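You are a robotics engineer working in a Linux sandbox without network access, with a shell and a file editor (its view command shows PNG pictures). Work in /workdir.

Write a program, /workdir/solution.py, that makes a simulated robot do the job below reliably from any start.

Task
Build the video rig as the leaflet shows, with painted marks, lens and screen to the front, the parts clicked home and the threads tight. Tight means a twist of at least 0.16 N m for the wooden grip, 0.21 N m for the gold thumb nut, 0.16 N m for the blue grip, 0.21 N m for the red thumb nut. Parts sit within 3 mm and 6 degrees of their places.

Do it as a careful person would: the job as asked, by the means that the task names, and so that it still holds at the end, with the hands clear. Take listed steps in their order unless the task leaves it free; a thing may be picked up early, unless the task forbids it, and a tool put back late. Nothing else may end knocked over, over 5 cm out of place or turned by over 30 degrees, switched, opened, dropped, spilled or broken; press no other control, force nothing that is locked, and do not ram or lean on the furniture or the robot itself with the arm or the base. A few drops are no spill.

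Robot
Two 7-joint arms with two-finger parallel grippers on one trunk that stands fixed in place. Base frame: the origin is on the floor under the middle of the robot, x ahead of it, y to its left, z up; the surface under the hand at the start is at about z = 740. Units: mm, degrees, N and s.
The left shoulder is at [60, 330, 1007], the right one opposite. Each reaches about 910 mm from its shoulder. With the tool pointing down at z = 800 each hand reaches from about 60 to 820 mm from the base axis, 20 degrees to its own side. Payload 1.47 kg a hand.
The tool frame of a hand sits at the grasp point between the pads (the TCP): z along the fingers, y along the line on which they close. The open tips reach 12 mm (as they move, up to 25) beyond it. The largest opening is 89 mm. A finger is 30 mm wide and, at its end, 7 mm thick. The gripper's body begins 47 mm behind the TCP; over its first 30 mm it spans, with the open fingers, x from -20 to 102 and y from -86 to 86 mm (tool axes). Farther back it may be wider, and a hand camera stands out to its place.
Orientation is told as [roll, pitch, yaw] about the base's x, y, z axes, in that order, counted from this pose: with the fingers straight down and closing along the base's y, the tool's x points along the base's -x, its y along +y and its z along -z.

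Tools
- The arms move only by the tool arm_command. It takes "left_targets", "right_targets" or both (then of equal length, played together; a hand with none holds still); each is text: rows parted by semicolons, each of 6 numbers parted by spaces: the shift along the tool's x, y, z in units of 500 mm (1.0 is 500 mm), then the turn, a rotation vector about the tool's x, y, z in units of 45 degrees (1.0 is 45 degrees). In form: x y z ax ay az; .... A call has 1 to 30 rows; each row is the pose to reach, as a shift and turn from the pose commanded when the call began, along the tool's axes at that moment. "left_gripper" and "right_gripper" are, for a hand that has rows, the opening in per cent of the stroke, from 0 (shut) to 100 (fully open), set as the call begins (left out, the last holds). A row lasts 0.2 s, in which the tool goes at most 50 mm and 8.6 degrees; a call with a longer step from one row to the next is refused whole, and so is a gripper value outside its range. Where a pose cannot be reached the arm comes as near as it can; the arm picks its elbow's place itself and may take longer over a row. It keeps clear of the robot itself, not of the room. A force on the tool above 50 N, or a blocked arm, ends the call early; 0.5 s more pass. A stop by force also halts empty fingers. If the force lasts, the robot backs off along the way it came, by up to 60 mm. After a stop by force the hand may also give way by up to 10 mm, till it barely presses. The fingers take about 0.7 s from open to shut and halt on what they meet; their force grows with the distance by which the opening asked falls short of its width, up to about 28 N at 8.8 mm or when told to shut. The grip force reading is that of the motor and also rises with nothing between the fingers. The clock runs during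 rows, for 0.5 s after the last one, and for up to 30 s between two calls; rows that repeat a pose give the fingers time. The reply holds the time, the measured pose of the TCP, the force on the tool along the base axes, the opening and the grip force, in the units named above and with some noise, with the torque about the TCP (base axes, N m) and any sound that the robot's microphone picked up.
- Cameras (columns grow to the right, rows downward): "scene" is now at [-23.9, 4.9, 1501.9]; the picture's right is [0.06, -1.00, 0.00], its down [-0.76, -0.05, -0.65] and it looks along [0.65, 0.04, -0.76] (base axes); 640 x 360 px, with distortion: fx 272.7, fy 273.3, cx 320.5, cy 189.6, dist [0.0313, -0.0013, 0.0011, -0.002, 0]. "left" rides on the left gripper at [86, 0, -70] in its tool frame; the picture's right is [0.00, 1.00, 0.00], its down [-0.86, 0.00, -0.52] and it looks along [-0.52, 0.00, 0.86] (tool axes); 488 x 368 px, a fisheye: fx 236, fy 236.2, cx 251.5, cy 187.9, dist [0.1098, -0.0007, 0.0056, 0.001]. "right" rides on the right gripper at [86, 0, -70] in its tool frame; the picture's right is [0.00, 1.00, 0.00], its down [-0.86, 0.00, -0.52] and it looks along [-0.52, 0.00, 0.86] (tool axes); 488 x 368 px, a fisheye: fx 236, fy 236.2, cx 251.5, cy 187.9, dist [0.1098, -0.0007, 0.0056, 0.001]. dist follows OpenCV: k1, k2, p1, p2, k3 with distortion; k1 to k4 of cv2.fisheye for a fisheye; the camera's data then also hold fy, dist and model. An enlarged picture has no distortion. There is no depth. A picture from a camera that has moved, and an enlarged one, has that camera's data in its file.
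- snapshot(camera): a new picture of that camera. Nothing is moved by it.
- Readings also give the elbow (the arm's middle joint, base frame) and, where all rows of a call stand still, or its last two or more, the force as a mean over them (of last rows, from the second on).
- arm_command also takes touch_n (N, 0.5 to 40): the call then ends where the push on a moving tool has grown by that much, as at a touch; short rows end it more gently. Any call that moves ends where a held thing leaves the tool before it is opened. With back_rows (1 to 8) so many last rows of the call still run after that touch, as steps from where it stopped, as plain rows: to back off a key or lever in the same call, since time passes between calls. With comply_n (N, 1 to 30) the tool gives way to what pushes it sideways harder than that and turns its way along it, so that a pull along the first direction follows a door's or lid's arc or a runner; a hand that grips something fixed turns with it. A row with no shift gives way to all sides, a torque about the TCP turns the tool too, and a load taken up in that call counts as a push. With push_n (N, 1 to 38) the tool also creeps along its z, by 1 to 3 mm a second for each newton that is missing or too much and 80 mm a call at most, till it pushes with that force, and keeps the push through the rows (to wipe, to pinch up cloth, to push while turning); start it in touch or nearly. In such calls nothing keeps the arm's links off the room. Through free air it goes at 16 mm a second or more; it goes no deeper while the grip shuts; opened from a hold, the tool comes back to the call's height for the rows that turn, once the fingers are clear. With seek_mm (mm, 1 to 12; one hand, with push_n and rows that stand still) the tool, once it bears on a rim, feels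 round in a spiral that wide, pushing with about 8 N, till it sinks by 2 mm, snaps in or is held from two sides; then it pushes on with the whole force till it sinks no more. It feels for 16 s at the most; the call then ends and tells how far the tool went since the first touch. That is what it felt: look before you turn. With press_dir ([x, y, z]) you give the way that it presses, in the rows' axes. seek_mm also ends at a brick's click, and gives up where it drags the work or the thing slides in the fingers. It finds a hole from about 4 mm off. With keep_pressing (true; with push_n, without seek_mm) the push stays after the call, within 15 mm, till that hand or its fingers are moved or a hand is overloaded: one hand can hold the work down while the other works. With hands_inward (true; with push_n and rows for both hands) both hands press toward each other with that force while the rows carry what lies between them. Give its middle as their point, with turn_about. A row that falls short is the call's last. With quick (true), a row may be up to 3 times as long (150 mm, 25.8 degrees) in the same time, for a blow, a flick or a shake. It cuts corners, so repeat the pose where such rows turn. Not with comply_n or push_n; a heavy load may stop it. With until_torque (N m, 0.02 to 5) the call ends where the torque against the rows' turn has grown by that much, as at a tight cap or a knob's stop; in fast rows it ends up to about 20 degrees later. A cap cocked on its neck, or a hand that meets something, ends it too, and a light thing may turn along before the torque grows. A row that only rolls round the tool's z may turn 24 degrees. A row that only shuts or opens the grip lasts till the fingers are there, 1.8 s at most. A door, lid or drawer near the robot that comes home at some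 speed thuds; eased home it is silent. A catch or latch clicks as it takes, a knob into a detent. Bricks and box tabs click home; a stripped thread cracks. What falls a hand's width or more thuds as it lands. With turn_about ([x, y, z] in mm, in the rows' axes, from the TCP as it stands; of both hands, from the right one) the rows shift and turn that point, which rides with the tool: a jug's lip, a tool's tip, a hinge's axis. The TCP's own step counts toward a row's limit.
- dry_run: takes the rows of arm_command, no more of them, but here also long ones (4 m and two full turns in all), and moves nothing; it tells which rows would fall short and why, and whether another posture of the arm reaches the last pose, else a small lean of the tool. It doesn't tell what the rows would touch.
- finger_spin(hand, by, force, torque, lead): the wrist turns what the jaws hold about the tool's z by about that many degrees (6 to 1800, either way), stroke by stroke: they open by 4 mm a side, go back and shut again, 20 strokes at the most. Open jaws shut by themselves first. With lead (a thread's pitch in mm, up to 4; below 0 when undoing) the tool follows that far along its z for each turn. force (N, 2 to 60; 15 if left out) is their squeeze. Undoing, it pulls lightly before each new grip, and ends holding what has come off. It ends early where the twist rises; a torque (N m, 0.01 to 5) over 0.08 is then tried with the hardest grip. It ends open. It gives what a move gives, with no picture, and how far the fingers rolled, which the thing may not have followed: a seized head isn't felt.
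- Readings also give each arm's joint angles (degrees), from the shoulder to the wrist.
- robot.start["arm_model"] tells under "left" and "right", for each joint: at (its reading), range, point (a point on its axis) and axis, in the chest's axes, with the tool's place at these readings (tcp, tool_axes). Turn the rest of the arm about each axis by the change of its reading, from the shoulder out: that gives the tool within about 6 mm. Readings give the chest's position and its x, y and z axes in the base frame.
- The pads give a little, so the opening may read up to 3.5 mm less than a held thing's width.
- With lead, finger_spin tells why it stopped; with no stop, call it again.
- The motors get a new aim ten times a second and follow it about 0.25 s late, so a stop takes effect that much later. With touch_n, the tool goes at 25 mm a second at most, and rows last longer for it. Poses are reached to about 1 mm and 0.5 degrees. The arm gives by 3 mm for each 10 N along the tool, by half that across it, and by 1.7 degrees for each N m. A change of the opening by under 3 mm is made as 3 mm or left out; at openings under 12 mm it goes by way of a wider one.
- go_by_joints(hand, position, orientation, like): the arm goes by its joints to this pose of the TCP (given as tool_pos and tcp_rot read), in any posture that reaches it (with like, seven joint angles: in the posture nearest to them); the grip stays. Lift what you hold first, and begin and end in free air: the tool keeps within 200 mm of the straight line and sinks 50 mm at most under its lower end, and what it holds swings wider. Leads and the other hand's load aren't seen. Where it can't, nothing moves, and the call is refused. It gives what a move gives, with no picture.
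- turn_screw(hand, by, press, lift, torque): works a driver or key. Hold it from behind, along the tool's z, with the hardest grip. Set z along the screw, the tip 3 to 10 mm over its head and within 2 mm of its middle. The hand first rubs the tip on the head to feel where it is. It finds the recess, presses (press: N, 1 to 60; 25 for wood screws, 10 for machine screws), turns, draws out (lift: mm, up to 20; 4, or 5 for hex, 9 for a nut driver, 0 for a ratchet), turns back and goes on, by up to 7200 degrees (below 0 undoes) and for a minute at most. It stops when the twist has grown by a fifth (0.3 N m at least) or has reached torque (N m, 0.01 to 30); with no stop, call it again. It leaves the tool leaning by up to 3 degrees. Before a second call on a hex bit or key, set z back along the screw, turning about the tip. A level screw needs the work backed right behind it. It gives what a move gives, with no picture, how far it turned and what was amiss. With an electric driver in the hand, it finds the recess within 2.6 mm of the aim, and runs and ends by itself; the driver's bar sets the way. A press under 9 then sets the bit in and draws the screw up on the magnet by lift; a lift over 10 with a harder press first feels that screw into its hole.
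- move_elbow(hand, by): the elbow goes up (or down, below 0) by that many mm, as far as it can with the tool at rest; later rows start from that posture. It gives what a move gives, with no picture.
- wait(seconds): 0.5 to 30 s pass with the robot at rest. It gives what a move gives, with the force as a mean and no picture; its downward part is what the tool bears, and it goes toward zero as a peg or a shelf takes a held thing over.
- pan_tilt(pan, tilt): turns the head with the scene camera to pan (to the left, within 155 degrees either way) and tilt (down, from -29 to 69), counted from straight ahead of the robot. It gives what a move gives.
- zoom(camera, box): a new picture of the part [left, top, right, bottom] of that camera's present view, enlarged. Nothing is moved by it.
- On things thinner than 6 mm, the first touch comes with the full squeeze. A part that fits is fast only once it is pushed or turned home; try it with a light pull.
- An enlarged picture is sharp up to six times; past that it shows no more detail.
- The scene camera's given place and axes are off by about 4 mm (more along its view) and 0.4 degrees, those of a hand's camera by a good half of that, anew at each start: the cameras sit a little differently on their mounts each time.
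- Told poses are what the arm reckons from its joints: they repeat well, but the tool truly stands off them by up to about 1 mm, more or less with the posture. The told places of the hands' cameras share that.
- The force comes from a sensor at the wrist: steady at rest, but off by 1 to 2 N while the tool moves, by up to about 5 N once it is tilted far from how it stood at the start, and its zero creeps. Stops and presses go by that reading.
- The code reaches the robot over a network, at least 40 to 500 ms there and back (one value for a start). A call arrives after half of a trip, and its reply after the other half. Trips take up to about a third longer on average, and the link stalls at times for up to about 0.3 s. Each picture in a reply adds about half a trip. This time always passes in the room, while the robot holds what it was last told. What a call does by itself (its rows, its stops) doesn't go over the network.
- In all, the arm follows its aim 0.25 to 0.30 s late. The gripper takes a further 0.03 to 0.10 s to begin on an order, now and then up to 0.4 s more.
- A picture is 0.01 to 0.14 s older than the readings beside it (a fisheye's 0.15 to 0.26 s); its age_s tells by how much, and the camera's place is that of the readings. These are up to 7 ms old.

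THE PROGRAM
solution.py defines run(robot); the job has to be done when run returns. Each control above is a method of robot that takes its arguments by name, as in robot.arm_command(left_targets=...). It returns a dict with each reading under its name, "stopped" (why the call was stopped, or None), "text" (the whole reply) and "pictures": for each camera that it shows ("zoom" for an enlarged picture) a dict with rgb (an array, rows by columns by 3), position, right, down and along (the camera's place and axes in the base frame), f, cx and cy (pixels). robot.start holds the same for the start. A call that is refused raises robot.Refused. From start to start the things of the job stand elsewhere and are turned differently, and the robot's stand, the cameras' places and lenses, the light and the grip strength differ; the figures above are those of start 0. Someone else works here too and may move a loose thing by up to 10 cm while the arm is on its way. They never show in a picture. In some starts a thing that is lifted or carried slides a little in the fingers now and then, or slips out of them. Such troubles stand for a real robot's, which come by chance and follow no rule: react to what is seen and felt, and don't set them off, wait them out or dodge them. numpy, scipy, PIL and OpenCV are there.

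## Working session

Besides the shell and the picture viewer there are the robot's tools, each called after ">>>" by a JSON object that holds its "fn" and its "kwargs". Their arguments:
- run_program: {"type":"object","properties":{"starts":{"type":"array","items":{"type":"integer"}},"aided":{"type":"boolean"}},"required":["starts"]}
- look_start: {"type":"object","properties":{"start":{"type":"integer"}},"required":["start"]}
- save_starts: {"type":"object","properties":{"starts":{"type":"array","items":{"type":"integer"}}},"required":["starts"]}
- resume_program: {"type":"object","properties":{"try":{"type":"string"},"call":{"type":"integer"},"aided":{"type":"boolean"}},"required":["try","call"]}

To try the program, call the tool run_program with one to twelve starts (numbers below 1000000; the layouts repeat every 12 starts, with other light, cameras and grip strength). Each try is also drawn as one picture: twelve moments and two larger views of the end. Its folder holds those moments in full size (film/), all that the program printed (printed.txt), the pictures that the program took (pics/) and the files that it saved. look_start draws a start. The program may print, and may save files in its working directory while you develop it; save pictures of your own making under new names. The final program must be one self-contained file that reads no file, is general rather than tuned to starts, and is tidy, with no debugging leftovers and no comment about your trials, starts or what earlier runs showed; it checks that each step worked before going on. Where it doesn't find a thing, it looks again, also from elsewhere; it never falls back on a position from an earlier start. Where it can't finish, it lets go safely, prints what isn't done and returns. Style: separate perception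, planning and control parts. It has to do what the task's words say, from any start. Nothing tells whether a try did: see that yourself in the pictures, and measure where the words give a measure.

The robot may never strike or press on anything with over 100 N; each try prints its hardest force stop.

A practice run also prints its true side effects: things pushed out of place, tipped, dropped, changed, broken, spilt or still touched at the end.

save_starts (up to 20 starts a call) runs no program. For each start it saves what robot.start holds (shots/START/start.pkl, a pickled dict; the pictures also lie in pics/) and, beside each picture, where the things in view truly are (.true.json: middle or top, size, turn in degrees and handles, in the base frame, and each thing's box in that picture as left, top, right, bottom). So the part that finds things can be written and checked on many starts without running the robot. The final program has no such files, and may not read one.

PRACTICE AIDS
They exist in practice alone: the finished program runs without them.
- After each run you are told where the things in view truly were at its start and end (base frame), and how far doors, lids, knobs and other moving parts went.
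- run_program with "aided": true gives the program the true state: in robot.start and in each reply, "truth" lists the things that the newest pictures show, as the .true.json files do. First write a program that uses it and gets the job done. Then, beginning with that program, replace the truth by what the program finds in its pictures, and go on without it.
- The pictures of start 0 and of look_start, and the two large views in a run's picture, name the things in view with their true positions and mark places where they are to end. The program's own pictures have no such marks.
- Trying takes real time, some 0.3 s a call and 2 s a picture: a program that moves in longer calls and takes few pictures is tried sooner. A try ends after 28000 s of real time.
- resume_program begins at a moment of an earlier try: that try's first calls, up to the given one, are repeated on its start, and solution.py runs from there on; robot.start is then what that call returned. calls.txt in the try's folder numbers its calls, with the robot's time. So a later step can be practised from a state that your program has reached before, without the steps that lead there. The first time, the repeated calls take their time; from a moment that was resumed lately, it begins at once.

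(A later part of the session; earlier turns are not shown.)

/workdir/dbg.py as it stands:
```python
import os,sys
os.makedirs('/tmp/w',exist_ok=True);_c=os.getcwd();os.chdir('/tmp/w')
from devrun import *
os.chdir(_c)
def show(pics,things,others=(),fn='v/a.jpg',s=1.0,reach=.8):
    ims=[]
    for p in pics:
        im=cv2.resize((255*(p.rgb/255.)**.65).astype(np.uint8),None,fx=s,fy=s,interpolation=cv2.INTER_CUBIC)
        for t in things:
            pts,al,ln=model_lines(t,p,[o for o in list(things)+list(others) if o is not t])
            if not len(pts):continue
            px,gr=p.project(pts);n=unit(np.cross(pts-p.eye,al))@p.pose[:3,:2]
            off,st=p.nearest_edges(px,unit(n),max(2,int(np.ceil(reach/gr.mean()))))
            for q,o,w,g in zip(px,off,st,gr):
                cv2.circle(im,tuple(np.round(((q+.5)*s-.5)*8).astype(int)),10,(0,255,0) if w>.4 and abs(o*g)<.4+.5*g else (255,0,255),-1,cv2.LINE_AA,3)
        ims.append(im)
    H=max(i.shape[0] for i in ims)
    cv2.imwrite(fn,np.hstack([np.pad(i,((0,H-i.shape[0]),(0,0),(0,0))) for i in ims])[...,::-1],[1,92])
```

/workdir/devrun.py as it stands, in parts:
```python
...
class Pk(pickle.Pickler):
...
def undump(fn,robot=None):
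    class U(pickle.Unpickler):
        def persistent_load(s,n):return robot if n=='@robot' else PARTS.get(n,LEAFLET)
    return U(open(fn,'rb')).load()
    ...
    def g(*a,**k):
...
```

```bash
cd /workdir; for r in 026_start20 026_start22 027_start20 027_start22; do echo $r; grep -h "EXP\|PLAN" runs/$r/log.txt | cut -c1-100 | tr '\n' ';' ; echo; done; sed -n 640,720p runs/033_start41/log.txt | grep -A2 "push_n=8" | cut -c1-130; sed -n 720,1200p runs/033_start41/log.txt | grep -A1 "push_n=8" | grep gripper | cut -c1-100
```

```text
026_start20
59 PLAN memory card left x 2.1 lean 0/0 aside to (470.0 285.0 739.8) cost 4.1 centre (0.0 0.0 27.1);104 EXP 0 10 1 miss w 13.6 z 765.2 0.0 2.6;119 EXP 5 10 1 move w 24.0 z 765.0 -0.1 0.5;137 EXP 12 10 1 move w 24.0 z 765.1 -0.2 0.4;155 EXP 25 10 1 move w 24.0 z 765.4 -0.9 0.2;159 EXP not flat;159 PLAN memory card left x 2.1 lean 48/48 aside to (332.2 306.5 746.0) cost 7.4 centre (0.0 2.6 23.;166 PLAN memory card left y 23.8 lean 0/0 aside to (365.0 -45.9 740.8) cost 16.2 centre (0.0 0.0 14.;177 EXP trouble it slipped out of the fingers;202 EXP not flat;202 PLAN memory card right z 31.7 lean 22/0 aside to (365.0 -45.9 740.8) cost 16.3 centre (0.0 0.0 1;211 EXP trouble the fingers did not find it as thick as it is;212 EXP not flat;212 PLAN memory card right z 31.7 lean 22/0 aside to (357.1 -16.3 740.8) cost 16.5 centre (0.0 0.0 1;225 EXP trouble the fingers did not find it as thick as it is;226 EXP not flat;226 PLAN memory card left z 31.7 lean 19/0 aside to (304.1 105.0 740.8) cost 16.1 centre (0.0 0.0 15;234 PLAN memory card right z 31.7 lean 21/0 aside to (365.0 -45.9 740.8) cost 18.3 centre (0.0 0.0 1;245 EXP trouble the fingers did not find it as thick as it is;246 EXP not flat;246 PLAN memory card left z 31.7 lean 19/0 aside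 to (349.1 -30.0 740.8) cost 16.2 centre (0.0 0.0 15;252 EXP trouble no grasp is free;259 EXP trouble the fingers met something on their way in;267 EXP trouble the fingers met something on their way in;275 EXP trouble the fingers met something on their way in;283 EXP trouble the fingers met something on their way in;291 EXP trouble the fingers met something on their way in;299 EXP trouble the fingers met something on their way in;307 EXP trouble the fingers met something on their way in;314 EXP trouble the fingers met something on their way in;322 EXP trouble the fingers met something on their way in;
026_start22
59 PLAN memory card left x 2.1 lean 0/0 aside to (470.0 285.0 741.3) cost 4.1 centre (0.0 0.0 27.1);103 EXP 0 10 1 miss w 11.9 z 765.1 0.0 2.7;118 EXP 5 10 1 move w 24.0 z 765.0 -0.2 0.5;133 EXP 12 10 1 move w 24.0 z 764.9 -0.4 0.7;147 EXP trouble the fingers met something on their way in;155 EXP trouble the fingers met something on their way in;166 EXP 12 10 2 lift w 31.3 z 764.4 -0.6 1.1;177 EXP trouble the fingers met something on their way in;185 EXP trouble the fingers met something on their way in;193 EXP trouble the fingers met something on their way in;201 EXP trouble the fingers met something on their way in;209 EXP trouble the fingers met something on their way in;221 EXP 12 10 2 lift w 31.3 z 764.4 -0.4 1.0;232 EXP trouble the fingers met something on their way in;240 EXP trouble the fingers met something on their way in;248 EXP trouble the fingers met something on their way in;256 EXP trouble the fingers met something on their way in;264 EXP trouble the fingers met something on their way in;275 EXP 12 10 2 lift w 31.3 z 764.4 0.3 1.1;
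027_start20
59 PLAN memory card left x 2.1 lean 0/0 aside to (470.0 285.0 739.8) cost 4.1 centre (0.0 0.0 27.1);116 EXP 8 10 0 held 20.0 w 24.0 F 25.7;137 EXP 8 2 0 held 20.0 w 24.0 F 15.9;151 EXP 8 0.6 0 held 0 w 24.0 F 26.7;172 EXP 20 2 0 held 20.0 w 21.6 F 0.7;183 EXP 8 2 4 held -1 w 20.8 F 6.4;197 EXP 8 0 0 held 0 w 33.6 F 0.1;218 EXP 8 2 -20 held 20.0 w 24.0 F 16.0;239 EXP 8 10 0 held 20.0 w 24.0 F 25.4;257 EXP 8 2 0 held 10.0 w 24.0 F 15.6;278 EXP 8 0.6 0 held 20.0 w 22.1 F 0.3;297 EXP 20 2 0 held 12.5 w 24.0 F 16.4;308 EXP 8 2 4 held -1 w 18.9 F 0.1;329 EXP 8 0 0 held 20.0 w 24.0 F 1.9;350 EXP 8 2 -20 held 20.0 w 24.0 F 16.0;371 EXP 8 10 0 held 17.5 w 24.0 F 25.5;386 EXP 8 2 0 held 2.5 w 24.0 F 15.8;407 EXP 8 0.6 0 held 20.0 w 24.0 F 2.8;426 EXP 20 2 0 held 12.5 w 24.0 F 17.2;440 EXP 8 2 4 held 0 w 22.7 F 0.7;461 EXP 8 0 0 held 20.0 w 23.2 F 0.0;484 EXP 8 2 -20 held 20.0 w 22.1 F 0.0;
027_start22
59 PLAN memory card left x 2.1 lean 0/0 aside to (470.0 315.0 741.5) cost 4.1 centre (0.0 0.0 27.1);100 EXP trouble the fingers met something on their way in;105 EXP trouble the fingers met something on their way in;110 EXP trouble the fingers met something on their way in;115 EXP trouble the fingers met something on their way in;120 EXP trouble the fingers met something on their way in;125 EXP trouble the fingers met something on their way in;130 EXP trouble the fingers met something on their way in;135 EXP trouble the fingers met something on their way in;140 EXP trouble the fingers met something on their way in;145 EXP trouble the fingers met something on their way in;150 EXP trouble the fingers met something on their way in;155 EXP trouble the fingers met something on their way in;160 EXP trouble the fingers met something on their way in;165 EXP trouble the fingers met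 something on their way in;170 EXP trouble the fingers met something on their way in;175 EXP trouble the fingers met something on their way in;180 EXP trouble the fingers met something on their way in;185 EXP trouble the fingers met something on their way in;190 EXP trouble the fingers met something on their way in;195 EXP trouble the fingers met something on their way in;200 EXP trouble the fingers met something on their way in;
760    l r4 push_n=8 (476.3 -90.1 764.7) (-0.1 0.2 176.7) F (-1.9 4.9 9.1) T-0.02 0.36 0.03 w 43.2 stops so far: 2, the hardest at
761    l r1 gripper=24.4 (478.0 -90.7 766.8) (0.2 0.4 176.7) F (-1.0 4.4 11.4)  w 29.6 stops so far: 2, the hardest at 55 N
762    l r1  (477.9 -90.4 768.4) (0.1 0.6 176.8) F (0.6 1.8 -0.9)  w 22.0 stops so far: 2, the hardest at 55 N stopped in row 1 (l
--
774    l r4 push_n=8 (477.0 -96.3 764.7) (-0.1 -0.2 -3.8) F (0.3 0.3 6.0) T-0.23 0.29 0.10 w 41.2 stops so far: 2, the hardest at 
775    l r1 gripper=24.4 (478.1 -96.0 765.6) (-0.3 -0.3 -3.7) F (-0.9 4.7 10.7)  w 31.2 stops so far: 2, the hardest at 55 N
776    l r1  (477.7 -95.5 768.0) (-0.5 0.0 -3.6) F (0.7 1.7 -1.0)  w 21.2 stops so far: 2, the hardest at 55 N stopped in row 1 (l
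--
792    r r4 push_n=8 (475.6 -100.9 763.9) (0.0 0.0 -4.3) F (-2.3 -1.8 9.2) T-0.12 0.01 -0.02 w 43.6 stops so far: 2, the hardest a
793    r r1 gripper=24.4 (476.3 -101.1 765.6) (0.0 0.0 -4.4) F (-1.0 -1.5 10.3)  w 30.4 stops so far: 2, the hardest at 55 N
794    r r1  (475.6 -101.4 767.5) (0.0 0.0 -4.4) F (-0.4 -0.5 0.9)  w 21.2 stops so far: 2, the hardest at 55 N stopped in row 1 (
--
808    r r4 push_n=8 (475.5 -102.1 763.9) (0.0 -0.1 175.3) F (-2.7 -1.8 8.4) T-0.05 -0.07 -0.05 w 42.8 stops so far: 2, the hardes
809    r r1 gripper=24.4 (476.5 -101.4 765.2) (-0.2 0.2 175.3) F (-1.2 -1.3 10.0)  w 31.2 stops so far: 2, the hardest at 55 N
810    r r1  (476.2 -101.5 767.5) (-0.1 0.1 175.3) F (0.0 0.3 5.2)  w 22.0 stops so far: 2, the hardest at 55 N
839    r r1 gripper=24.4 (471.3 -132.1 765.5) (0.2 0.3 176.3) F (-1.1 -0.6 11.4)  w 30.0 stops so fa
853    l r1 gripper=24.4 (473.6 -134.4 766.0) (0.3 0.4 176.8) F (-0.4 4.2 10.8)  w 30.8 stops so far
876    r r1 gripper=24.4 (472.0 -145.0 765.3) (-0.1 0.2 176.0) F (-1.7 -2.8 10.6)  w 31.2 stops so f
919    r r1 gripper=24.4 (472.4 -147.9 765.1) (-0.2 0.1 176.3) F (-1.8 -1.4 10.4)  w 30.8 stops so f
933    l r1 gripper=24.4 (474.1 -148.8 766.0) (0.2 0.5 176.1) F (-0.7 4.2 11.0)  w 30.4 stops so far
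947    l r1 gripper=24.4 (474.8 -152.1 765.2) (0.0 -0.2 -4.1) F (-0.6 5.6 10.4)  w 31.2 stops so far
990    l r1 gripper=24.4 (474.9 -157.6 767.6) (-0.3 -0.4 -4.1) F (0.8 2.1 10.8)  w 16.4 stops so far
1002    l r1 gripper=24.4 (475.1 -159.8 766.1) (-0.3 -0.2 -4.7) F (-0.2 3.1 9.8)  w 30.0 stops so fa
1051    r r1 gripper=24.4 (473.7 -160.4 765.9) (-0.2 0.3 175.7) F (-3.0 -0.7 9.7)  w 30.4 stops so f
1065    l r1 gripper=24.4 (475.6 -161.5 765.8) (0.5 -0.1 175.3) F (-1.5 5.1 9.4)  w 30.8 stops so fa
1079    r r1 gripper=24.4 (475.1 -162.1 765.5) (-0.1 0.2 175.2) F (-2.8 -0.5 10.5)  w 30.8 stops so 
1093    l r1 gripper=24.4 (474.3 -161.6 765.5) (0.1 0.1 174.9) F (-2.1 2.9 10.5)  w 31.2 stops so fa
1172    r r1 gripper=24.4 (477.0 -175.7 766.5) (-0.1 0.2 174.4) F (-2.4 -1.5 12.2)  w 28.3 stops so 
1204    r r1 gripper=24.4 (473.5 -154.5 765.6) (0.2 -0.4 -6.3) F (-1.9 0.4 10.2)  w 31.2 stops so fa
1216    r r1 gripper=24.4 (475.0 -153.8 765.5) (0.1 -0.2 -6.8) F (-2.6 -0.3 9.9)  w 31.2 stops so fa
1234    l r1 gripper=24.4 (476.0 -156.8 765.8) (-0.4 -0.4 -6.9) F (-1.5 6.8 11.2)  w 31.2 stops so f
1276    r r1 gripper=24.4 (474.6 -156.1 766.7) (0.2 -0.2 -6.8) F (-1.9 0.4 11.5)  w 28.3 stops so fa
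1294    l r1 gripper=24.4 (477.3 -155.8 767.8) (-0.4 -0.3 -7.0) F (-0.9 4.8 12.6)  w 20.0 stops so f
1312    r r1 gripper=24.4 (476.2 -155.1 765.8) (0.1 -0.4 -7.1) F (-2.3 -1.7 9.3)  w 30.8 stops so fa
1342    l r1 gripper=24.4 (475.8 -172.6 767.7) (0.7 0.6 173.5) F (-0.3 3.6 12.2)  w 19.2 stops so fa
1356    l r1 gripper=24.4 (474.3 -175.4 765.3) (-0.2 0.0 -7.0) F (-0.6 6.0 10.3)  w 31.2 stops so fa
1397    r r1 gripper=24.4 (473.2 -177.0 765.0) (-0.3 0.2 172.9) F (-1.6 -1.8 10.2)  w 31.2 stops so 
```

```bash
cd /workdir; ls runs/033_start43 runs/033_start41; for s in 41 42 43 46; do echo == $s; cat runs/033_start$s/printed.txt | tail -5 | cut -c1-300; grep -h "forced drop\|slipped" runs/033_start$s/log.txt | cut -c1-80 | tr '\n' ';'; done
```

```text
runs/033_start41:
calls.txt
ck_00.pkl
ck_03.pkl
ck_05.pkl
ck_06.pkl
ck_09.pkl
ck_11.pkl
ck_14.pkl
ck_16.pkl
ck_17.pkl
ck_20.pkl
ck_s.pkl
film
film.png
k
log.txt
ov
pics
printed.txt
solution.py

runs/033_start43:
calls.txt
ck_00.pkl
ck_03.pkl
ck_05.pkl
ck_06.pkl
ck_09.pkl
ck_11.pkl
ck_14.pkl
ck_16.pkl
ck_17.pkl
ck_20.pkl
ck_s.pkl
film
film.png
k
log.txt
ov
pics
printed.txt
solution.py
== 41
built 19 calls 2622 real 4264 FAILED memory card troubles 59
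106 TROUBLE forced drop filter holder (678.6 375.6 864.0);108 TROUBLE in go : it slipped out of the fingers;275 TROUBLE forced drop release plate (615.8 132.2 845.7);277 TROUBLE in go : it slipped out of the fingers;422 TROUBLE forced drop orange battery (320.5 0.6 787.5);424 TROUBLE in go : it slipped out of the fingers;607 TROUBLE in go : it slipped out of the fingers;661 TROUBLE in go : it slipped out of the fingers;949 TROUBLE in take : it slipped out of the fingers;1004 TROUBLE in take : it slipped out of the fingers;1095 TROUBLE in take : it slipped out of the fingers;1236 TROUBLE in take : it slipped out of the fingers;1358 TROUBLE in take : it slipped out of the fingers;1438 TROUBLE forced drop yellow filter (629.2 156.3 942.5);1440 TROUBLE in go : it slipped out of the fingers;1650 TROUBLE forced drop mic mount (598.6 -146.5 843.5);1652 TROUBLE in go : it slipped out of the fingers;1730 TROUBLE forced drop top bar (409.5 0.3 860.5);1732 TROUBLE in go : it slipped out of the fingers;1800 TROUBLE in go : it slipped out of the fingers;1838 TROUBLE in go : it slipped out of the fingers;1950 TROUBLE forced drop red thumb nut (506.4 -228.7 904.9);1952 TROUBLE in go : it slipped out of the fingers;2098 TROUBLE forced drop LED light (686.1 -69.8 967.1);2100 TROUBLE in go : it slipped out of the fingers;2272 TROUBLE forced drop monitor (699.3 -344.2 881.3);2274 TROUBLE in go : it slipped out of the fingers;2513 TROUBLE in go : it slipped out of the fingers;== 42
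built 20 calls 1993 real 3648  troubles 32
134 TROUBLE forced drop filter holder (448.6 90.3 819.4);136 TROUBLE in go : it slipped out of the fingers;216 TROUBLE forced drop release plate (635.9 30.5 844.3);218 TROUBLE in go : it slipped out of the fingers;379 TROUBLE forced drop bubble level (627.0 119.3 873.9);381 TROUBLE in go : it slipped out of the fingers;427 TROUBLE forced drop blue grip (648.3 -114.7 880.8);429 TROUBLE in go : it slipped out of the fingers;993 TROUBLE forced drop lens hood (366.7 262.8 788.6);995 TROUBLE in go : it slipped out of the fingers;1307 TROUBLE forced drop mic mount (520.6 -132.9 791.3);1309 TROUBLE in go : it slipped out of the fingers;1576 TROUBLE forced drop teal battery (364.7 1.0 831.5);1578 TROUBLE in go : it slipped out of the fingers;1782 TROUBLE forced drop microphone (616.2 -366.3 1030.8);1784 TROUBLE in go : it slipped out of the fingers;== 43
built 18 calls 3587 real 5787 FAILED mic mount troubles 54
78 TROUBLE forced drop top bar (409.8 -0.0 771.5);80 TROUBLE in go : it slipped out of the fingers;121 TROUBLE forced drop blue grip (584.3 -202.5 863.8);123 TROUBLE in go : it slipped out of the fingers;204 TROUBLE forced drop filter holder (557.6 321.7 864.6);206 TROUBLE in go : it slipped out of the fingers;569 TROUBLE forced drop camera (721.3 225.1 900.5);571 TROUBLE in go : it slipped out of the fingers;670 TROUBLE forced drop orange battery (374.7 -184.6 876.2);672 TROUBLE in go : it slipped out of the fingers;792 TROUBLE forced drop memory card (578.6 171.4 913.2);794 TROUBLE in go : it slipped out of the fingers;976 TROUBLE forced drop lens hood (409.4 300.3 887.3);978 TROUBLE in go : it slipped out of the fingers;1197 TROUBLE forced drop gold thumb nut (636.8 -127.8 859.5);1199 TROUBLE in go : it slipped out of the fingers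;1360 TROUBLE forced drop red thumb nut (606.9 -95.7 934.6);1362 TROUBLE in go : it slipped out of the fingers;1491 TROUBLE forced drop mic mount (585.1 78.4 966.8);1493 TROUBLE in go : it slipped out of the fingers;3304 TROUBLE forced drop monitor (699.7 -344.2 915.3);3306 TROUBLE in go : it slipped out of the fingers;3469 TROUBLE forced drop teal battery (730.4 -251.9 923.5);3471 TROUBLE in go : it slipped out of the fingers;== 46
built 20 calls 1467 real 2697  troubles 11
```

```bash
cd /workdir; awk '$1>=794 && $1<=900' runs/033_start43/log.txt | grep -v "gripper=100\|facing" | cut -c1-150 | head -60; grep -n "^def find\b\|^def find(" -A42 src/e_finding.py; grep -n "^def recheck" -A32 src/e_*.py
```

```text
794    l r1 gripper=0.0 (640.8 -7.9 921.9) (0.1 0.0 90.1) F (-0.2 0.8 2.2)  w 0.0
794 TROUBLE in go : it slipped out of the fingers
802    l r20  (300.3 620.1 1060.2) (0.0 0.2 -130.0) F (-0.4 0.8 2.2)  w 88.8
803  atseat memory card NONE  [740.0, 764.0]
810    r r3  (500.3 -65.7 927.1) (41.5 14.6 -77.6) F (1.2 -0.8 0.4)  w 88.5
813    r r27  (298.9 -619.9 1060.6) (0.4 -0.4 129.7) F (1.6 -0.4 0.7)  w 88.5
814    r go_b  (299.7 -619.5 1059.5) (0.0 0.3 130.0) F (1.6 -0.5 0.9)  w 88.5
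819    r r17  (299.0 -620.9 1057.4) (-0.2 0.1 130.0) F (1.3 -0.2 0.8)  w 88.5
827    l go_b  (447.7 389.7 1095.5) (-0.2 9.7 180.0) F (0.1 1.0 1.8)  w 88.8
830    l go_b  (600.7 390.5 1076.4) (0.3 29.8 -180.0) F (-0.4 1.0 2.0)  w 88.8
833    l go_b  (299.2 620.5 1060.1) (-0.1 0.1 -130.1) F (-0.4 1.0 1.5)  w 88.8
834    r go_b  (447.0 -391.1 1095.7) (0.0 10.0 179.8) F (1.6 -0.6 1.0)  w 88.5
837    r go_b  (600.6 -389.6 1076.0) (0.2 29.9 -179.9) F (1.6 -1.0 1.2)  w 88.5
840    r go_b  (300.6 -620.2 1059.8) (0.0 -0.2 130.2) F (1.2 -0.8 0.9)  w 88.5
848    l r18  (301.3 619.8 1060.6) (0.0 -0.1 -129.7) F (-0.2 1.2 2.0)  w 88.8
849  recheck memory (592.8 509.1 752.7) up(-0.00 1.00 -0.00) yaw 86 err(-0.2 -0.9 0.7) moved(1.8) v6/3
849 PLAN memory card left x 2.1 lean 15/37 HANDOVER cost 8.7 centre (0.0 3.2 7.5)
851    l r21 gripper=14.7 (591.3 511.8 829.7) (0.0 15.2 90.5) F (-0.5 1.0 2.3)  w 12.5
853  recheck memory (592.8 508.6 753.1) up(-0.00 1.00 -0.00) yaw 89 err(-0.2 -1.4 1.1) moved(0.6) v7/6
854    l r1  (593.1 507.3 809.5) (0.0 14.7 90.6) F (-0.6 1.0 2.1)  w 12.5
855    l r8 touch_n=4 (592.9 497.3 773.3) (0.1 15.3 91.1) F (-0.6 1.0 2.2)  w 12.5
856    l r1 gripper=0.0 (592.8 497.2 773.3) (0.1 15.3 91.1) F (-0.8 1.0 2.3)  w 2.5
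857    l r4 touch_n=5.0 (592.6 497.9 800.9) (0.1 15.3 91.1) F (-0.6 1.1 1.7)  w 2.5
859    l r24  (461.9 76.9 906.1) (10.0 -34.2 -106.7) F (-0.5 1.4 2.4)  w 2.5
861    l r3  (451.4 41.7 915.2) (0.2 -37.0 -90.1) F (-0.6 1.4 2.1)  w 2.5
863  inhand sup 1.00 seen 73 d (-1.3 0.2 0.1) (-0.0 0.1 -0.2) doubt (0.7 0.4 0.8 0.7 1.2 0.8) err(0.6 0.6 0.5)
865    r r24 gripper=14.7 (453.7 -40.4 986.3) (0.0 37.7 -90.0) F (1.9 -0.6 0.9)  w 13.2
868  inhand sup 0.98 seen 116 d (-0.5 0.3 0.1) (-0.2 0.1 -0.3) doubt (0.6 0.3 0.8 0.6 1.2 0.6) err(0.4 -0.3 0.7)
869    r r1  (451.9 -25.8 969.7) (0.1 38.0 -89.4) F (1.6 -0.3 0.8)  w 13.2
870    r r8 touch_n=4 (451.2 -4.3 939.8) (0.1 38.0 -89.4) F (1.9 -0.2 0.7)  w 13.2
871    r r1  (452.2 -3.4 939.7) (0.1 38.0 -89.4) F (2.0 -0.6 0.8)  w 13.2
872    r r1 gripper=0.0 (451.7 -3.2 939.7) (0.0 38.0 -89.4) F (0.3 -0.1 1.1)  w 2.5
873    l r1 gripper=14.7 (450.9 42.1 915.1) (0.3 -37.0 -90.0) F (-0.4 1.2 2.1)  w 12.8
874    l r5  (449.9 78.8 962.8) (0.3 -37.0 -90.0) F (-0.6 1.1 2.1)  w 12.8
876    l r16  (300.9 619.9 1059.8) (0.1 -0.2 -130.0) F (-0.6 1.4 2.1)  w 12.8
878    r r10  (640.6 -8.2 921.4) (-0.2 -0.1 -90.1) F (1.9 -0.4 1.1)  w 2.5
880  inhand sup 1.00 seen 76 d (-0.2 0.4 -0.6) (-0.4 -0.2 0.1) doubt (0.7 0.3 0.7 0.6 1.3 0.7) err(0.9 0.3 -0.1)
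880  rig True (595.3 31.4 749.2) 0.3 err(0.3 -0.6 1.7)
880  pair seat-nominal (0.7 0.3 0.7) (-0.1 -0.2 0.7) held-seat (-4.3 -2.9 51.3) (-0.3 0.0 -1.1)
881    r r4  (644.7 -4.6 899.2) (0.3 0.5 -89.0) F (1.8 -0.5 1.1)  w 2.5
883  inhand sup 1.00 seen 76 d (-0.1 0.2 0.0) (-0.2 -0.2 0.1) doubt (0.8 0.3 0.8 0.6 1.3 0.7) err(0.4 0.1 0.5)
883  rig True (595.0 31.4 749.2) 0.3 err(0.0 -0.6 1.7)
883  pair seat-nominal (0.8 0.5 0.7) (-0.2 -0.3 0.5) held-seat (0.5 1.0 28.4) (0.2 -0.5 -0.0)
883  insert rise 0 tool at seat (644.6 -5.4 870.8)
884    r r1  @(0.3 -0.1 24.4) (-0.2 0.0 -89.0) F (1.7 -0.6 1.6)  w 2.5
885    r r8 touch_n=3 @(0.2 -0.2 14.1) (-0.2 0.5 -89.0) F (1.4 -0.9 2.7)  w 2.5
886    r r5 touch_n=4 @(-0.0 -0.3 4.9) (-0.2 0.4 -89.0) F (2.5 0.3 0.8)  w 2.5 touch5
887    r r6 push_n=5 @(0.2 -0.4 4.8) (-0.4 0.5 -89.0) F (2.1 -0.6 4.6) T0.05 0.25 0.01 w 2.5
888    r r8 push_n=10 @(0.5 -0.5 0.4) (-0.3 0.6 -89.0) F (-0.1 -1.0 9.4) T0.04 0.31 0.01 w 2.5 heard: snap
889    r r6 push_n=4.2 @(0.2 -0.5 0.4) (-0.4 0.7 -89.0) F (2.3 0.6 4.2) T0.07 0.24 0.01 w 2.5
890    r r6 push_n=1 @(-0.2 -0.4 0.7) (-0.4 0.6 -89.0) F (2.2 0.3 1.6) T0.05 0.24 0.01 w 2.5
890  inserted True clicks 6 height 0.7
891    r r1 gripper=14.0 (644.4 -5.8 871.4) (-0.4 0.6 -89.0) F (1.4 -0.3 1.2)  w 12.0
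892    r r3  (644.3 -6.0 916.7) (-0.4 0.6 -89.0) F (2.2 -0.2 1.0)  w 12.0
894  rig True (595.0 32.0 749.2) 0.3 err(0.0 0.0 1.7)
894  atseat memory card sup 0.89 col 0.72 err(0.5 0.2 -0.7) [821.0, 853.0]
894  pair seat-nominal (0.3 0.1 0.2) (-0.0 -0.2 0.7) held-seat (0.3 -0.2 -0.1) (0.1 0.0 -0.6)
894  INSPECT memory card fast True (0.4 -0.1 0.6)
894 CHECKPOINT 06 t 1629 cpu 394
894 ===== purple filter
441:def find(part, views, ground, known, region):
442-    """The best sighting of a loose part in the region, or None."""
443-    return best_sighting(part, polished(part, rough_poses(part, views, ground, region), views, ground), views, ground, known)
444-
445-
446-def reconsider(thing, views, ground, known, favour=1.0):
447-    """The best sighting of a part where this one lies, among all the ways in which it could lie there."""
448-    part, views = thing.part, showing(thing, views)
449-    rated = [pair for down in [down for down, _ in part.faces] + list(sphere(12))
450-             for pair in tried_poses(part, views, ground, thing.middle, down, 0.04)]
451-    best = best_sighting(part, polished(part, rated, views, ground, 70, 6), views, ground, known)
452-    kept = sighting_at(part, thing.pose, views, ground, known)
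453-    if kept and (best is None or favour * kept.merit > best.merit):
454-        best = kept
455-    if best and part.lookalikes:
456-        poses = best.thing.pose @ part.lookalikes
457-        poses = shifted(poses, np.outer(ground.clearance(part, best.thing.pose) - ground.clearance(part, poses), Z))
458-        other = best_sighting(part, poses[np.argsort(-merits(part, poses, views, ground))[:3]], views, ground, known)
459-        if other and other.merit > best.merit * (favour if best is kept else 1):
460-            best = other
461-    return best
462-
463-
464-def find_upright(part, views, ground, known, region):
465-    """The same for a big thing that stands upright and faces the robot."""
466-    rated = grid_poses(part, views, ground, region, 14, range(-30, 31, 10))
467-    return best_sighting(part, polished(part, rated, views, ground), views, ground, known)
468-
469-
470-def find_all(parts, views, ground, known, region):
471-    """Finds several parts, the surest first, so that none is mistaken for another one of its colour."""
472-    found, sightings, fresh = [], dict.fromkeys(parts), set()
473-    while sightings:
474-        best = max(filter(None, sightings.values()), key=lambda s: s.quality + 0.15 * np.log(max(s.merit, 1)), default=None)
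475-        doubtful = [part for part in sightings if part not in fresh]
476-        if best is not None:
477-            area, _, faces, _ = agreement(best.thing.part, best.thing.pose[None], views)[:, 0]
478-            changed = abs(area - best.area) > 0.1 * faces or best.quality < 0.55
479-            doubtful = [part for part in doubtful if part is best.thing.part and changed]
480-        for part in doubtful:
481-            sightings[part] = find(part, views, ground, [*known, *found], region)
482-        fresh.update(doubtful)
483-        if doubtful:
src/e_tracking.py:10:def recheck(thing, fresh, earlier, ground, others):
src/e_tracking.py-11-    """A loose thing as fresh views show it at about the same place, or None; earlier views help unless it has moved."""
src/e_tracking.py-12-    for views in [fresh + earlier] * bool(earlier) + [fresh]:
src/e_tracking.py-13-        best = reconsider(thing, views, ground, others, 1.12)
src/e_tracking.py-14-        latest = best if views is fresh else best and sighting_at(thing.part, best.thing.pose, fresh, ground, others, 0.4)
src/e_tracking.py-15-        if latest and latest.quality > max(0.5, best.quality - 0.22) and np.less(gap(latest.thing.pose, best.thing.pose), (4, 5)).all():
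src/e_tracking.py-16-            return Thing(thing.part, latest.thing.pose, tuple(view.picture for view in showing(latest.thing, views))[:7])
src/e_tracking.py-17-    return None
src/e_tracking.py-18-
src/e_tracking.py-19-
src/e_tracking.py-20-def facing(thing, views, others):
src/e_tracking.py-21-    """Of the poses that differ only by the place of its mark, the one that the views bear out; and how sure that is."""
src/e_tracking.py-22-    poses = thing.pose @ thing.part.twins
src/e_tracking.py-23-    shown = np.array([mark_shown(Thing(thing.part, T), views, others) for T in poses])
src/e_tracking.py-24-    best = shown.argmax() if shown.max() > shown[0] + 0.2 else 0
src/e_tracking.py-25-    lead = shown[best] - np.delete(shown, best).max(initial=-1)
src/e_tracking.py-26-    return poses[best], MARK_SEEN if shown[best] > 0.5 else MARK_INFERRED if lead > 0.45 else MARK_UNKNOWN
src/e_tracking.py-27-
src/e_tracking.py-28-
src/e_tracking.py-29-def colour_areas(thing, views, others):
src/e_tracking.py-30-    """How much of the thing's faces in view has its colours, and how much is in view."""
src/e_tracking.py-31-    shape, areas = thing.part.shape, np.zeros(2)
src/e_tracking.py-32-    for view in views:
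src/e_tracking.py-33-        picture = view.picture
src/e_tracking.py-34-        points, piece, area = shape.surface(frame_along(apply(inv(thing.pose), picture.eye) - shape.middle), shape.radius / 16, True)
src/e_tracking.py-35-        points = apply(thing.pose, points)
src/e_tracking.py-36-        seen = picture.shows(points)
src/e_tracking.py-37-        seen[seen] = unhidden(points[seen], picture.eye, others)
src/e_tracking.py-38-        pixels, colours = np.round(picture.project(points[seen])[0]).astype(int), np.array(shape.colours, object)[piece[seen]]
src/e_tracking.py-39-        for colour in set(colours) - {None}:
src/e_tracking.py-40-            own = pixels[colours == colour]
src/e_tracking.py-41-            areas += area * np.array([np.sum(view.distance(colour, (own[:, 1], own[:, 0]), 0.055) < 16), len(own)])
src/e_tracking.py-42-    return areas
```

```bash
cd /workdir; cat > /tmp/m.py <<'E'
from dbg import *
import glob
for f in sorted(glob.glob('runs/03[013]_*/ck_s.pkl'))+sorted(glob.glob('runs/029_*/ck_s.pkl')):
    b,n=undump(f);g=b.scene.ground
    m=g.mat()
    print(f[5:16],np.round(g.centre,1),np.round(2*g.half,1),'x',np.round(sorted(m[:,0]),1),'y',np.round(sorted(m[:,1]),1),round(g.level,1))
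E
PYTHONPATH=. python3 /tmp/m.py; grep -o '"name": "[^"]*"' shots/0/pics/*scene*.true.json | sort -u | tr '\n' ' '; grep -n "def label" -A6 src/b_parts.py; sed -n '/^class Part/,/^def /p' src/b_parts.py | head -75
```

```text
"name": "blue grip" "name": "bubble level" "name": "filter holder" "name": "gold thumb nut" "name": "lens hood" "name": "memory card" "name": "orange battery" "name": "purple filter" "name": "red thumb nut" "name": "release plate" "name": "rig base plate" "name": "top bar" "name": "white camera" "name": "white diffuser" "name": "wooden grip" "name": "yellow filter" 218:def label(size):
219-    return ([-size[0] / 2], span(size[1] * 0.6), (size[2] - 16, size[2] - 6)), None, 0.15
220-
221-
222-ORANGE, TEAL, CARD = (14.6, 29.7, 43.7), (14.4, 39.5, 47.5), (2.1, 23.8, 31.7)
223-ROUND = 24
224-PLATE = Part("base plate", plate_model(), fixed=True)
class Part:
    """A kind of thing, and how it goes into the rig."""
    name: str
    model: list
    parent: str = None
    seat: tuple = (0, 0, 0)     # its place in the parent's frame
    entry: float = 0.0          # how far it goes into or over its parent
    joint: str = "click"        # "click", "thread" or "slide"
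    turns: int = 1              # in how many turns about z it looks the same
    press: tuple = ()           # the point on its top where it is pressed home
    mark: tuple = None          # the box of the mark on its front, its colour (None: any contrast) and its share of the box
    tight: float = 0.0          # the twist that its thread needs
    travel: float = 0.0         # how far its thread draws it down
    tender: tuple = ()          # faces (axis, place) that are not to be gripped
    give: float = 0.4           # the pads bear on what lies this near to a face
    fixed: bool = False         # it is always found upright

    @cached_property
    def shape(self):
        return Shape(self.model)

    @cached_property
    def bulk(self):
        """Its centre of mass and a guess of its weight."""
        axes = [np.linspace(a, b, 25)[1::2] for a, b in zip(self.shape.low, self.shape.high)]
        grid = np.array(list(itertools.product(*axes)))
        inside = self.shape.distance(grid) < 0
        return grid[inside].mean(0), inside.mean() * np.prod(self.shape.high - self.shape.low) * 1e-5

    @cached_property
    def spins(self):
        """The turns that leave it as it is."""
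        return pose(R=rot(np.outer(np.arange(self.turns) * 360 / self.turns, Z)))

    def _similar(self, turns, same, slack, share):
        """Those of the turns about its middle that change its form by little; none of them repeats another."""
        found = []
        for T in turned(np.eye(4), turns, self.shape.middle):
            known = np.array([np.eye(4)] + found)[:, None, None] @ np.array(same)[:, None] @ self.spins
            if gap(known, T)[1].min() > 20 and np.mean(self.shape.distance(apply(T, self.shape.skin)) > slack) < share:
                found.append(T)
        return found

    @cached_property
    def twins(self):
        """The half turns after which only its mark tells the difference; no turn comes first."""
        return [np.eye(4)] + (self._similar(180 * np.array([Z, X, Y]), [np.eye(4)], 1.7, 0.06) if self.mark else [])

    @cached_property
    def lookalikes(self):
        """The turns after which it could be taken for itself at a glance."""
        return self._similar(Rotation.create_group("O").as_rotvec(degrees=True), self.twins, 4, 0.2)

    @cached_property
    def mark_place(self):
        return np.array([np.mean(limits) for limits in self.mark[0]])

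    @cached_property
    def mark_normal(self):
        return -X if len(self.mark[0][0]) == 1 else Z

    @cached_property
    def faces(self):
        """The ways in which it can lie: its downward direction, and the lean in degrees that topples it."""
        if self.fixed:
            return [(-Z, 90.0)]
        vertices, centre = self.shape.vertices, self.bulk[0]
        found = []
        for *down, offset in np.unique(ConvexHull(vertices).equations.round(4) + 0.0, axis=0):
            R = frame_along(down)
            base = (vertices[vertices @ down + offset > -0.3] - centre) @ R
            room = -ConvexHull(base[:, :2], qhull_options="QJ").equations[:, 2].max()
            found.append((np.array(down), np.degrees(np.arctan2(room, base[:, 2].max()))))
        faces = []
        for down, lean in sorted(found, key=lambda face: -face[1]):Traceback (most recent call last):
  File "/tmp/m.py", line 1, in <module>
    from dbg import *
  File "/workdir/dbg.py", line 3, in <module>
    from devrun import *
  File "/workdir/devrun.py", line 4, in <module>
    import rig
  File "/workdir/rig.py", line 17, in <module>
    import cv2
ModuleNotFoundError: No module named 'cv2'
```

```bash
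cd /workdir; echo "PP=$PYTHONPATH"; cp /tmp/m.py m9.py; python3 m9.py
```

```text
030_start31 [658.  32.] [834. 318.] x [499. 499. 817. 817.] y [-385. -385.  449.  449.] 741.1
030_start32 [657.  33.] [836. 320.] x [497. 497. 817. 817.] y [-385. -385.  451.  451.] 740.4
030_start33 [652. 120.] [834. 318.] x [493. 493. 811. 811.] y [-297. -297.  537.  537.] 740.2
030_start34 [658.  33.] [836. 318.] x [499. 499. 817. 817.] y [-385. -385.  451.  451.] 740.6
031_start33 [652. 120.] [834. 318.] x [493. 493. 811. 811.] y [-297. -297.  537.  537.] 740.8
031_start35 [658.  33.] [318. 836.] x [499. 499. 817. 817.] y [-385. -385.  451.  451.] 739.6
031_start40 [657.3 -16.8] [320.7 835.9] x [494.5 499.4 815.2 820. ] y [-435.6 -433.8  400.3  402.1] 740.9
031_start44 [656.  33.] [836. 318.] x [497. 497. 815. 815.] y [-385. -385.  451.  451.] 740.6
033_start41 [656.  32.] [834. 318.] x [497. 497. 815. 815.] y [-385. -385.  449.  449.] 741.9
033_start42 [658.  32.] [834. 318.] x [499. 499. 817. 817.] y [-385. -385.  449.  449.] 740.6
033_start43 [658.  32.] [834. 318.] x [499. 499. 817. 817.] y [-385. -385.  449.  449.] 741.2
033_start46 [656.  32.] [834. 318.] x [497. 497. 815. 815.] y [-385. -385.  449.  449.] 740.9
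029_start28 [660. -18.] [834. 322.] x [499. 499. 821. 821.] y [-435. -435.  399.  399.] 739.0
029_start29 [659.  34.] [320. 834.] x [499. 499. 819. 819.] y [-383. -383.  451.  451.] 741.0
029_start30 [657.  32.] [320. 834.] x [497. 497. 817. 817.] y [-385. -385.  449.  449.] 740.1
029_start37 [658.  34.] [838. 318.] x [499. 499. 817. 817.] y [-385. -385.  453.  453.] 739.8
```

```bash
cd /workdir; awk '$1>=379 && $1<=470' runs/033_start42/log.txt | grep -v "^[0-9]*    [lr] " | cut -c1-150 | head -30; grep "found" runs/033_start42/log.txt | grep "gold\|bubble"; grep -n "^def sighting_at" -A30 src/e_finding.py; sed -n '/^class Evidence/,/^def /p' src/e_finding.py | head -100
```

```text
379 TROUBLE forced drop bubble level (627.0 119.3 873.9)
381 TROUBLE in go : it slipped out of the fingers
390  atseat bubble level NONE  [740.0, 762.0]
417  recheck NONE 
417  recheck bubble (631.8 -134.8 763.7) up(-0.24 -0.26 -0.94) yaw -137 err(225.8 -354.7 11.8) moved(5.4) v3/4
417 TROUBLE in plan_transfer : no grasp is free
417 TROUBLE in plan_transfer : no grasp is free
417 TROUBLE in plan_transfer : no grasp is free
417 PLAN blue grip right x 29.8 lean 30/30 aside to (395.0 0.0 740.6) cost 6.4 centre (0.0 -0.1 93.8)
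421  recheck NONE 
421  recheck blue g (705.9 -140.4 821.4) up(0.00 -0.00 1.00) yaw 126 err(0.9 -0.4 0.4) moved(0.7) v1/2
427 TROUBLE forced drop blue grip (648.3 -114.7 880.8)
429 TROUBLE in go : it slipped out of the fingers
59   found bubble (601.6 327.0 759.4) up(-0.00 -0.00 1.00) yaw 165 err(0.6 0.0 0.4)
59   found gold t (636.0 -134.6 756.0) up(-0.00 0.00 1.00) yaw -103 err(1.0 0.4 1.0)
425:def sighting_at(part, T, views, ground, known, spread=1.5):
426-    """The sighting that a fit from this pose leads to, or None if that is no good."""
427-    views = showing(Thing(part, T), views)
428-    guess = refine(Thing(part, T), [view.picture for view in views], ground, known, spread, (5, 4, 3, 2, 1.3, 0.8))
429-    area, _, faces, _ = agreement(part, guess.pose[None], views)[:, 0]
430-    quality = 0.6 * guess.support + 0.4 * area / max(faces, 1.0)
431-    if quality < 0.35 or overlaps(guess.things[0], known):
432-        return None
433-    merit = merits(part, guess.pose[None], views, ground)[0] + guess.seen * (guess.support - 0.4)
434-    return Sighting(guess.things[0], merit + 0.15 * abs(merit) * mark_shown(guess.things[0], views, known), quality, area)
435-
436-
437-def best_sighting(part, poses, views, ground, known):
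438-    return max(filter(None, (sighting_at(part, T, views, ground, known) for T in poses)), key=lambda s: s.merit, default=None)
439-
440-
441-def find(part, views, ground, known, region):
442-    """The best sighting of a loose part in the region, or None."""
443-    return best_sighting(part, polished(part, rough_poses(part, views, ground, region), views, ground), views, ground, known)
444-
445-
446-def reconsider(thing, views, ground, known, favour=1.0):
447-    """The best sighting of a part where this one lies, among all the ways in which it could lie there."""
448-    part, views = thing.part, showing(thing, views)
449-    rated = [pair for down in [down for down, _ in part.faces] + list(sphere(12))
450-             for pair in tried_poses(part, views, ground, thing.middle, down, 0.04)]
451-    best = best_sighting(part, polished(part, rated, views, ground, 70, 6), views, ground, known)
452-    kept = sighting_at(part, thing.pose, views, ground, known)
453-    if kept and (best is None or favour * kept.merit > best.merit):
454-        best = kept
455-    if best and part.lookalikes:
class Evidence:
    """A picture's colours and edges, less what the known things in it account for.
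    With lenience, colours may be off by that share of their saturation, as in light that the table reflects."""

    def __init__(self, picture, ground=None, known=(), lenience=0.0):
        self.picture, self.lenience = picture, lenience
        self.tones = tones(cv2.GaussianBlur(picture.rgb.astype(np.float32), (0, 0), 0.7), colour_cast(picture)).astype(np.float16)
        self.maps = {None: np.zeros(picture.free.shape, np.int8)}
        mat, wood = self.distance("mat"), self.distance("wood")
        self.wooden, self.stands = wood < 12, np.zeros_like(picture.free)
        if ground is not None:
            on_mat = picture.outline([ground.mat(-2)])
            mat[~picture.outline([ground.mat(2)])], wood[on_mat] = 99, 99
            limit = on_mat * np.minimum(np.minimum(self.distance("brown"), mat), 8)
            self.stands = solid(self.distance("stand") < limit)
            sides = solid(self.distance("shaded stand") < np.minimum(limit, np.minimum(self.distance("gold"), self.distance("yellow"))))
            picture.free = picture.free & (cv2.dilate((self.stands | sides).view(np.uint8), np.ones((5, 5))) == 0)
        self.open = picture.free.copy()
        self.open[[0, -1]] = self.open[:, [0, -1]] = False
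        self.novelty = np.minimum(np.minimum(mat, wood), 25).astype(np.float16)     # how unlike the ground
        for thing in known:
            self.claim(thing)

    def distance(self, colour, where=..., tint=0.0):
        """The squared distance of pixels from a colour, in units of its spread; tint allows for coloured light."""
        mean, spread = np.reshape(COLOURS[colour], (2, 3))
        a, b = unit(mean[1:])
        axes = np.array([[1, 0, 0], [0, a, -b], [0, b, a]]) / np.maximum(spread, tint)
        scaled = (self.tones[where] - np.float32(mean)) @ axes.astype(np.float32)
        return np.einsum("...i,...i", scaled, scaled)

    def likeness(self, colour):
        """From -100 to 100 for each pixel: is it of this colour, and not just the ground?"""
        if colour not in self.maps:
            novelty = self.novelty.astype(np.float32)
            least = np.clip(5 * novelty - 150, -100, -35)       # something else may just stand in front
            distance = self.distance(colour, tint=self.lenience * np.hypot(*COLOURS[colour][1:3]))
            self.maps[colour] = np.clip(20 * (np.minimum(novelty, 13) - distance), least, 100).astype(np.int8)
        return self.maps[colour]

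    @cached_property
    def edges(self):
        """The nearby edges of each pixel, as a complex number with twice their angle."""
        smooth = self.picture.smooth
        gx, gy = (cv2.Sobel(smooth, cv2.CV_32F, *order, scale=0.25) for order in ((1, 0), (0, 1)))
        doubled = np.dstack([(gy * gy - gx * gx).sum(2), -2 * (gx * gy).sum(2)])
        power = np.linalg.norm(doubled, axis=2)
        grain = cv2.erode(self.wooden.view(np.uint8), np.ones((5, 5)))
        ridge = (power > 0.6 * cv2.dilate(power, np.ones((3, 3)))) & (grain == 0)
        doubled *= (ridge * np.clip((np.sqrt(power) - 0.25) / 0.7, 0, 1) / (power + 1e-6))[..., None]
        doubled = 2.2 * cv2.GaussianBlur(doubled, (0, 0), 1.8)
        return (doubled / np.maximum(np.linalg.norm(doubled, axis=2, keepdims=True), 1)).view(np.complex64)[..., 0]

    def claim(self, thing):
        """Closes the pixels that show this thing."""
        pixel, grain = self.picture.project(thing.middle)
        if self.picture.inside(pixel, -1.3 * thing.part.shape.radius / grain):
            where = self.picture.outline(thing.bodies, 1.0)
            colours = set(thing.part.shape.colours) - {None} | ({"metal", "black"} if thing.part is LEAFLET else set())
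            where[where] = np.min([self.distance(colour, where) for colour in colours], 0) < 16
            self.open &= cv2.morphologyEx(where.view(np.uint8), cv2.MORPH_CLOSE, np.ones((5, 5))) == 0

    def count_as_ground(self, plate):
        """Takes the base plate's steel for one more colour of the ground, on which things may lie."""
        where = self.picture.outline(plate.bodies, 1.0)
        self.novelty[where] = np.minimum(self.novelty[where], self.distance("steel", where))
        where = self.picture.outline(plate.bodies[1:], 1.0)
        self.open[where] &= self.distance("black", where) > 16

    def keep_to_table(self, ground):
        """Closes the pixels that look past the table's edges."""
        top = (solid(self.wooden, 9) | self.picture.outline([ground.mat()])).view(np.uint8)
        if top.any():
            top = cv2.fillConvexPoly(top, cv2.convexHull(cv2.findNonZero(top)), 1)
        self.open &= top > 0

    def from_above(self, image, xs, ys, z):
        """An image of the picture's size, read at the points of a grid; zero outside."""
        pixels = self.picture.project(np.dstack([*np.meshgrid(xs, ys, indexing="ij"), np.broadcast_to(z, (len(xs), len(ys)))]))[0]
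        return cv2.remap(image.astype(np.float32), pixels.astype(np.float32), None, cv2.INTER_LINEAR)


@dataclass
class Ground:
    """The table and the mat on it."""
    level: float
    centre: np.ndarray
    axes: np.ndarray
    half: np.ndarray

    def inside_mat(self, points):
        """How far inside the mat's edge the points are."""
        return (self.half - np.abs((points[..., :2] - self.centre) @ self.axes)).min(-1)

    def height(self, points, radius=0.0):
        """The least height within this radius of each point."""
        return self.level + MAT_THICKNESS * (self.inside_mat(points) > radius)

    def clearance(self, part, poses):
        """How far above the ground a part is in these poses."""
```

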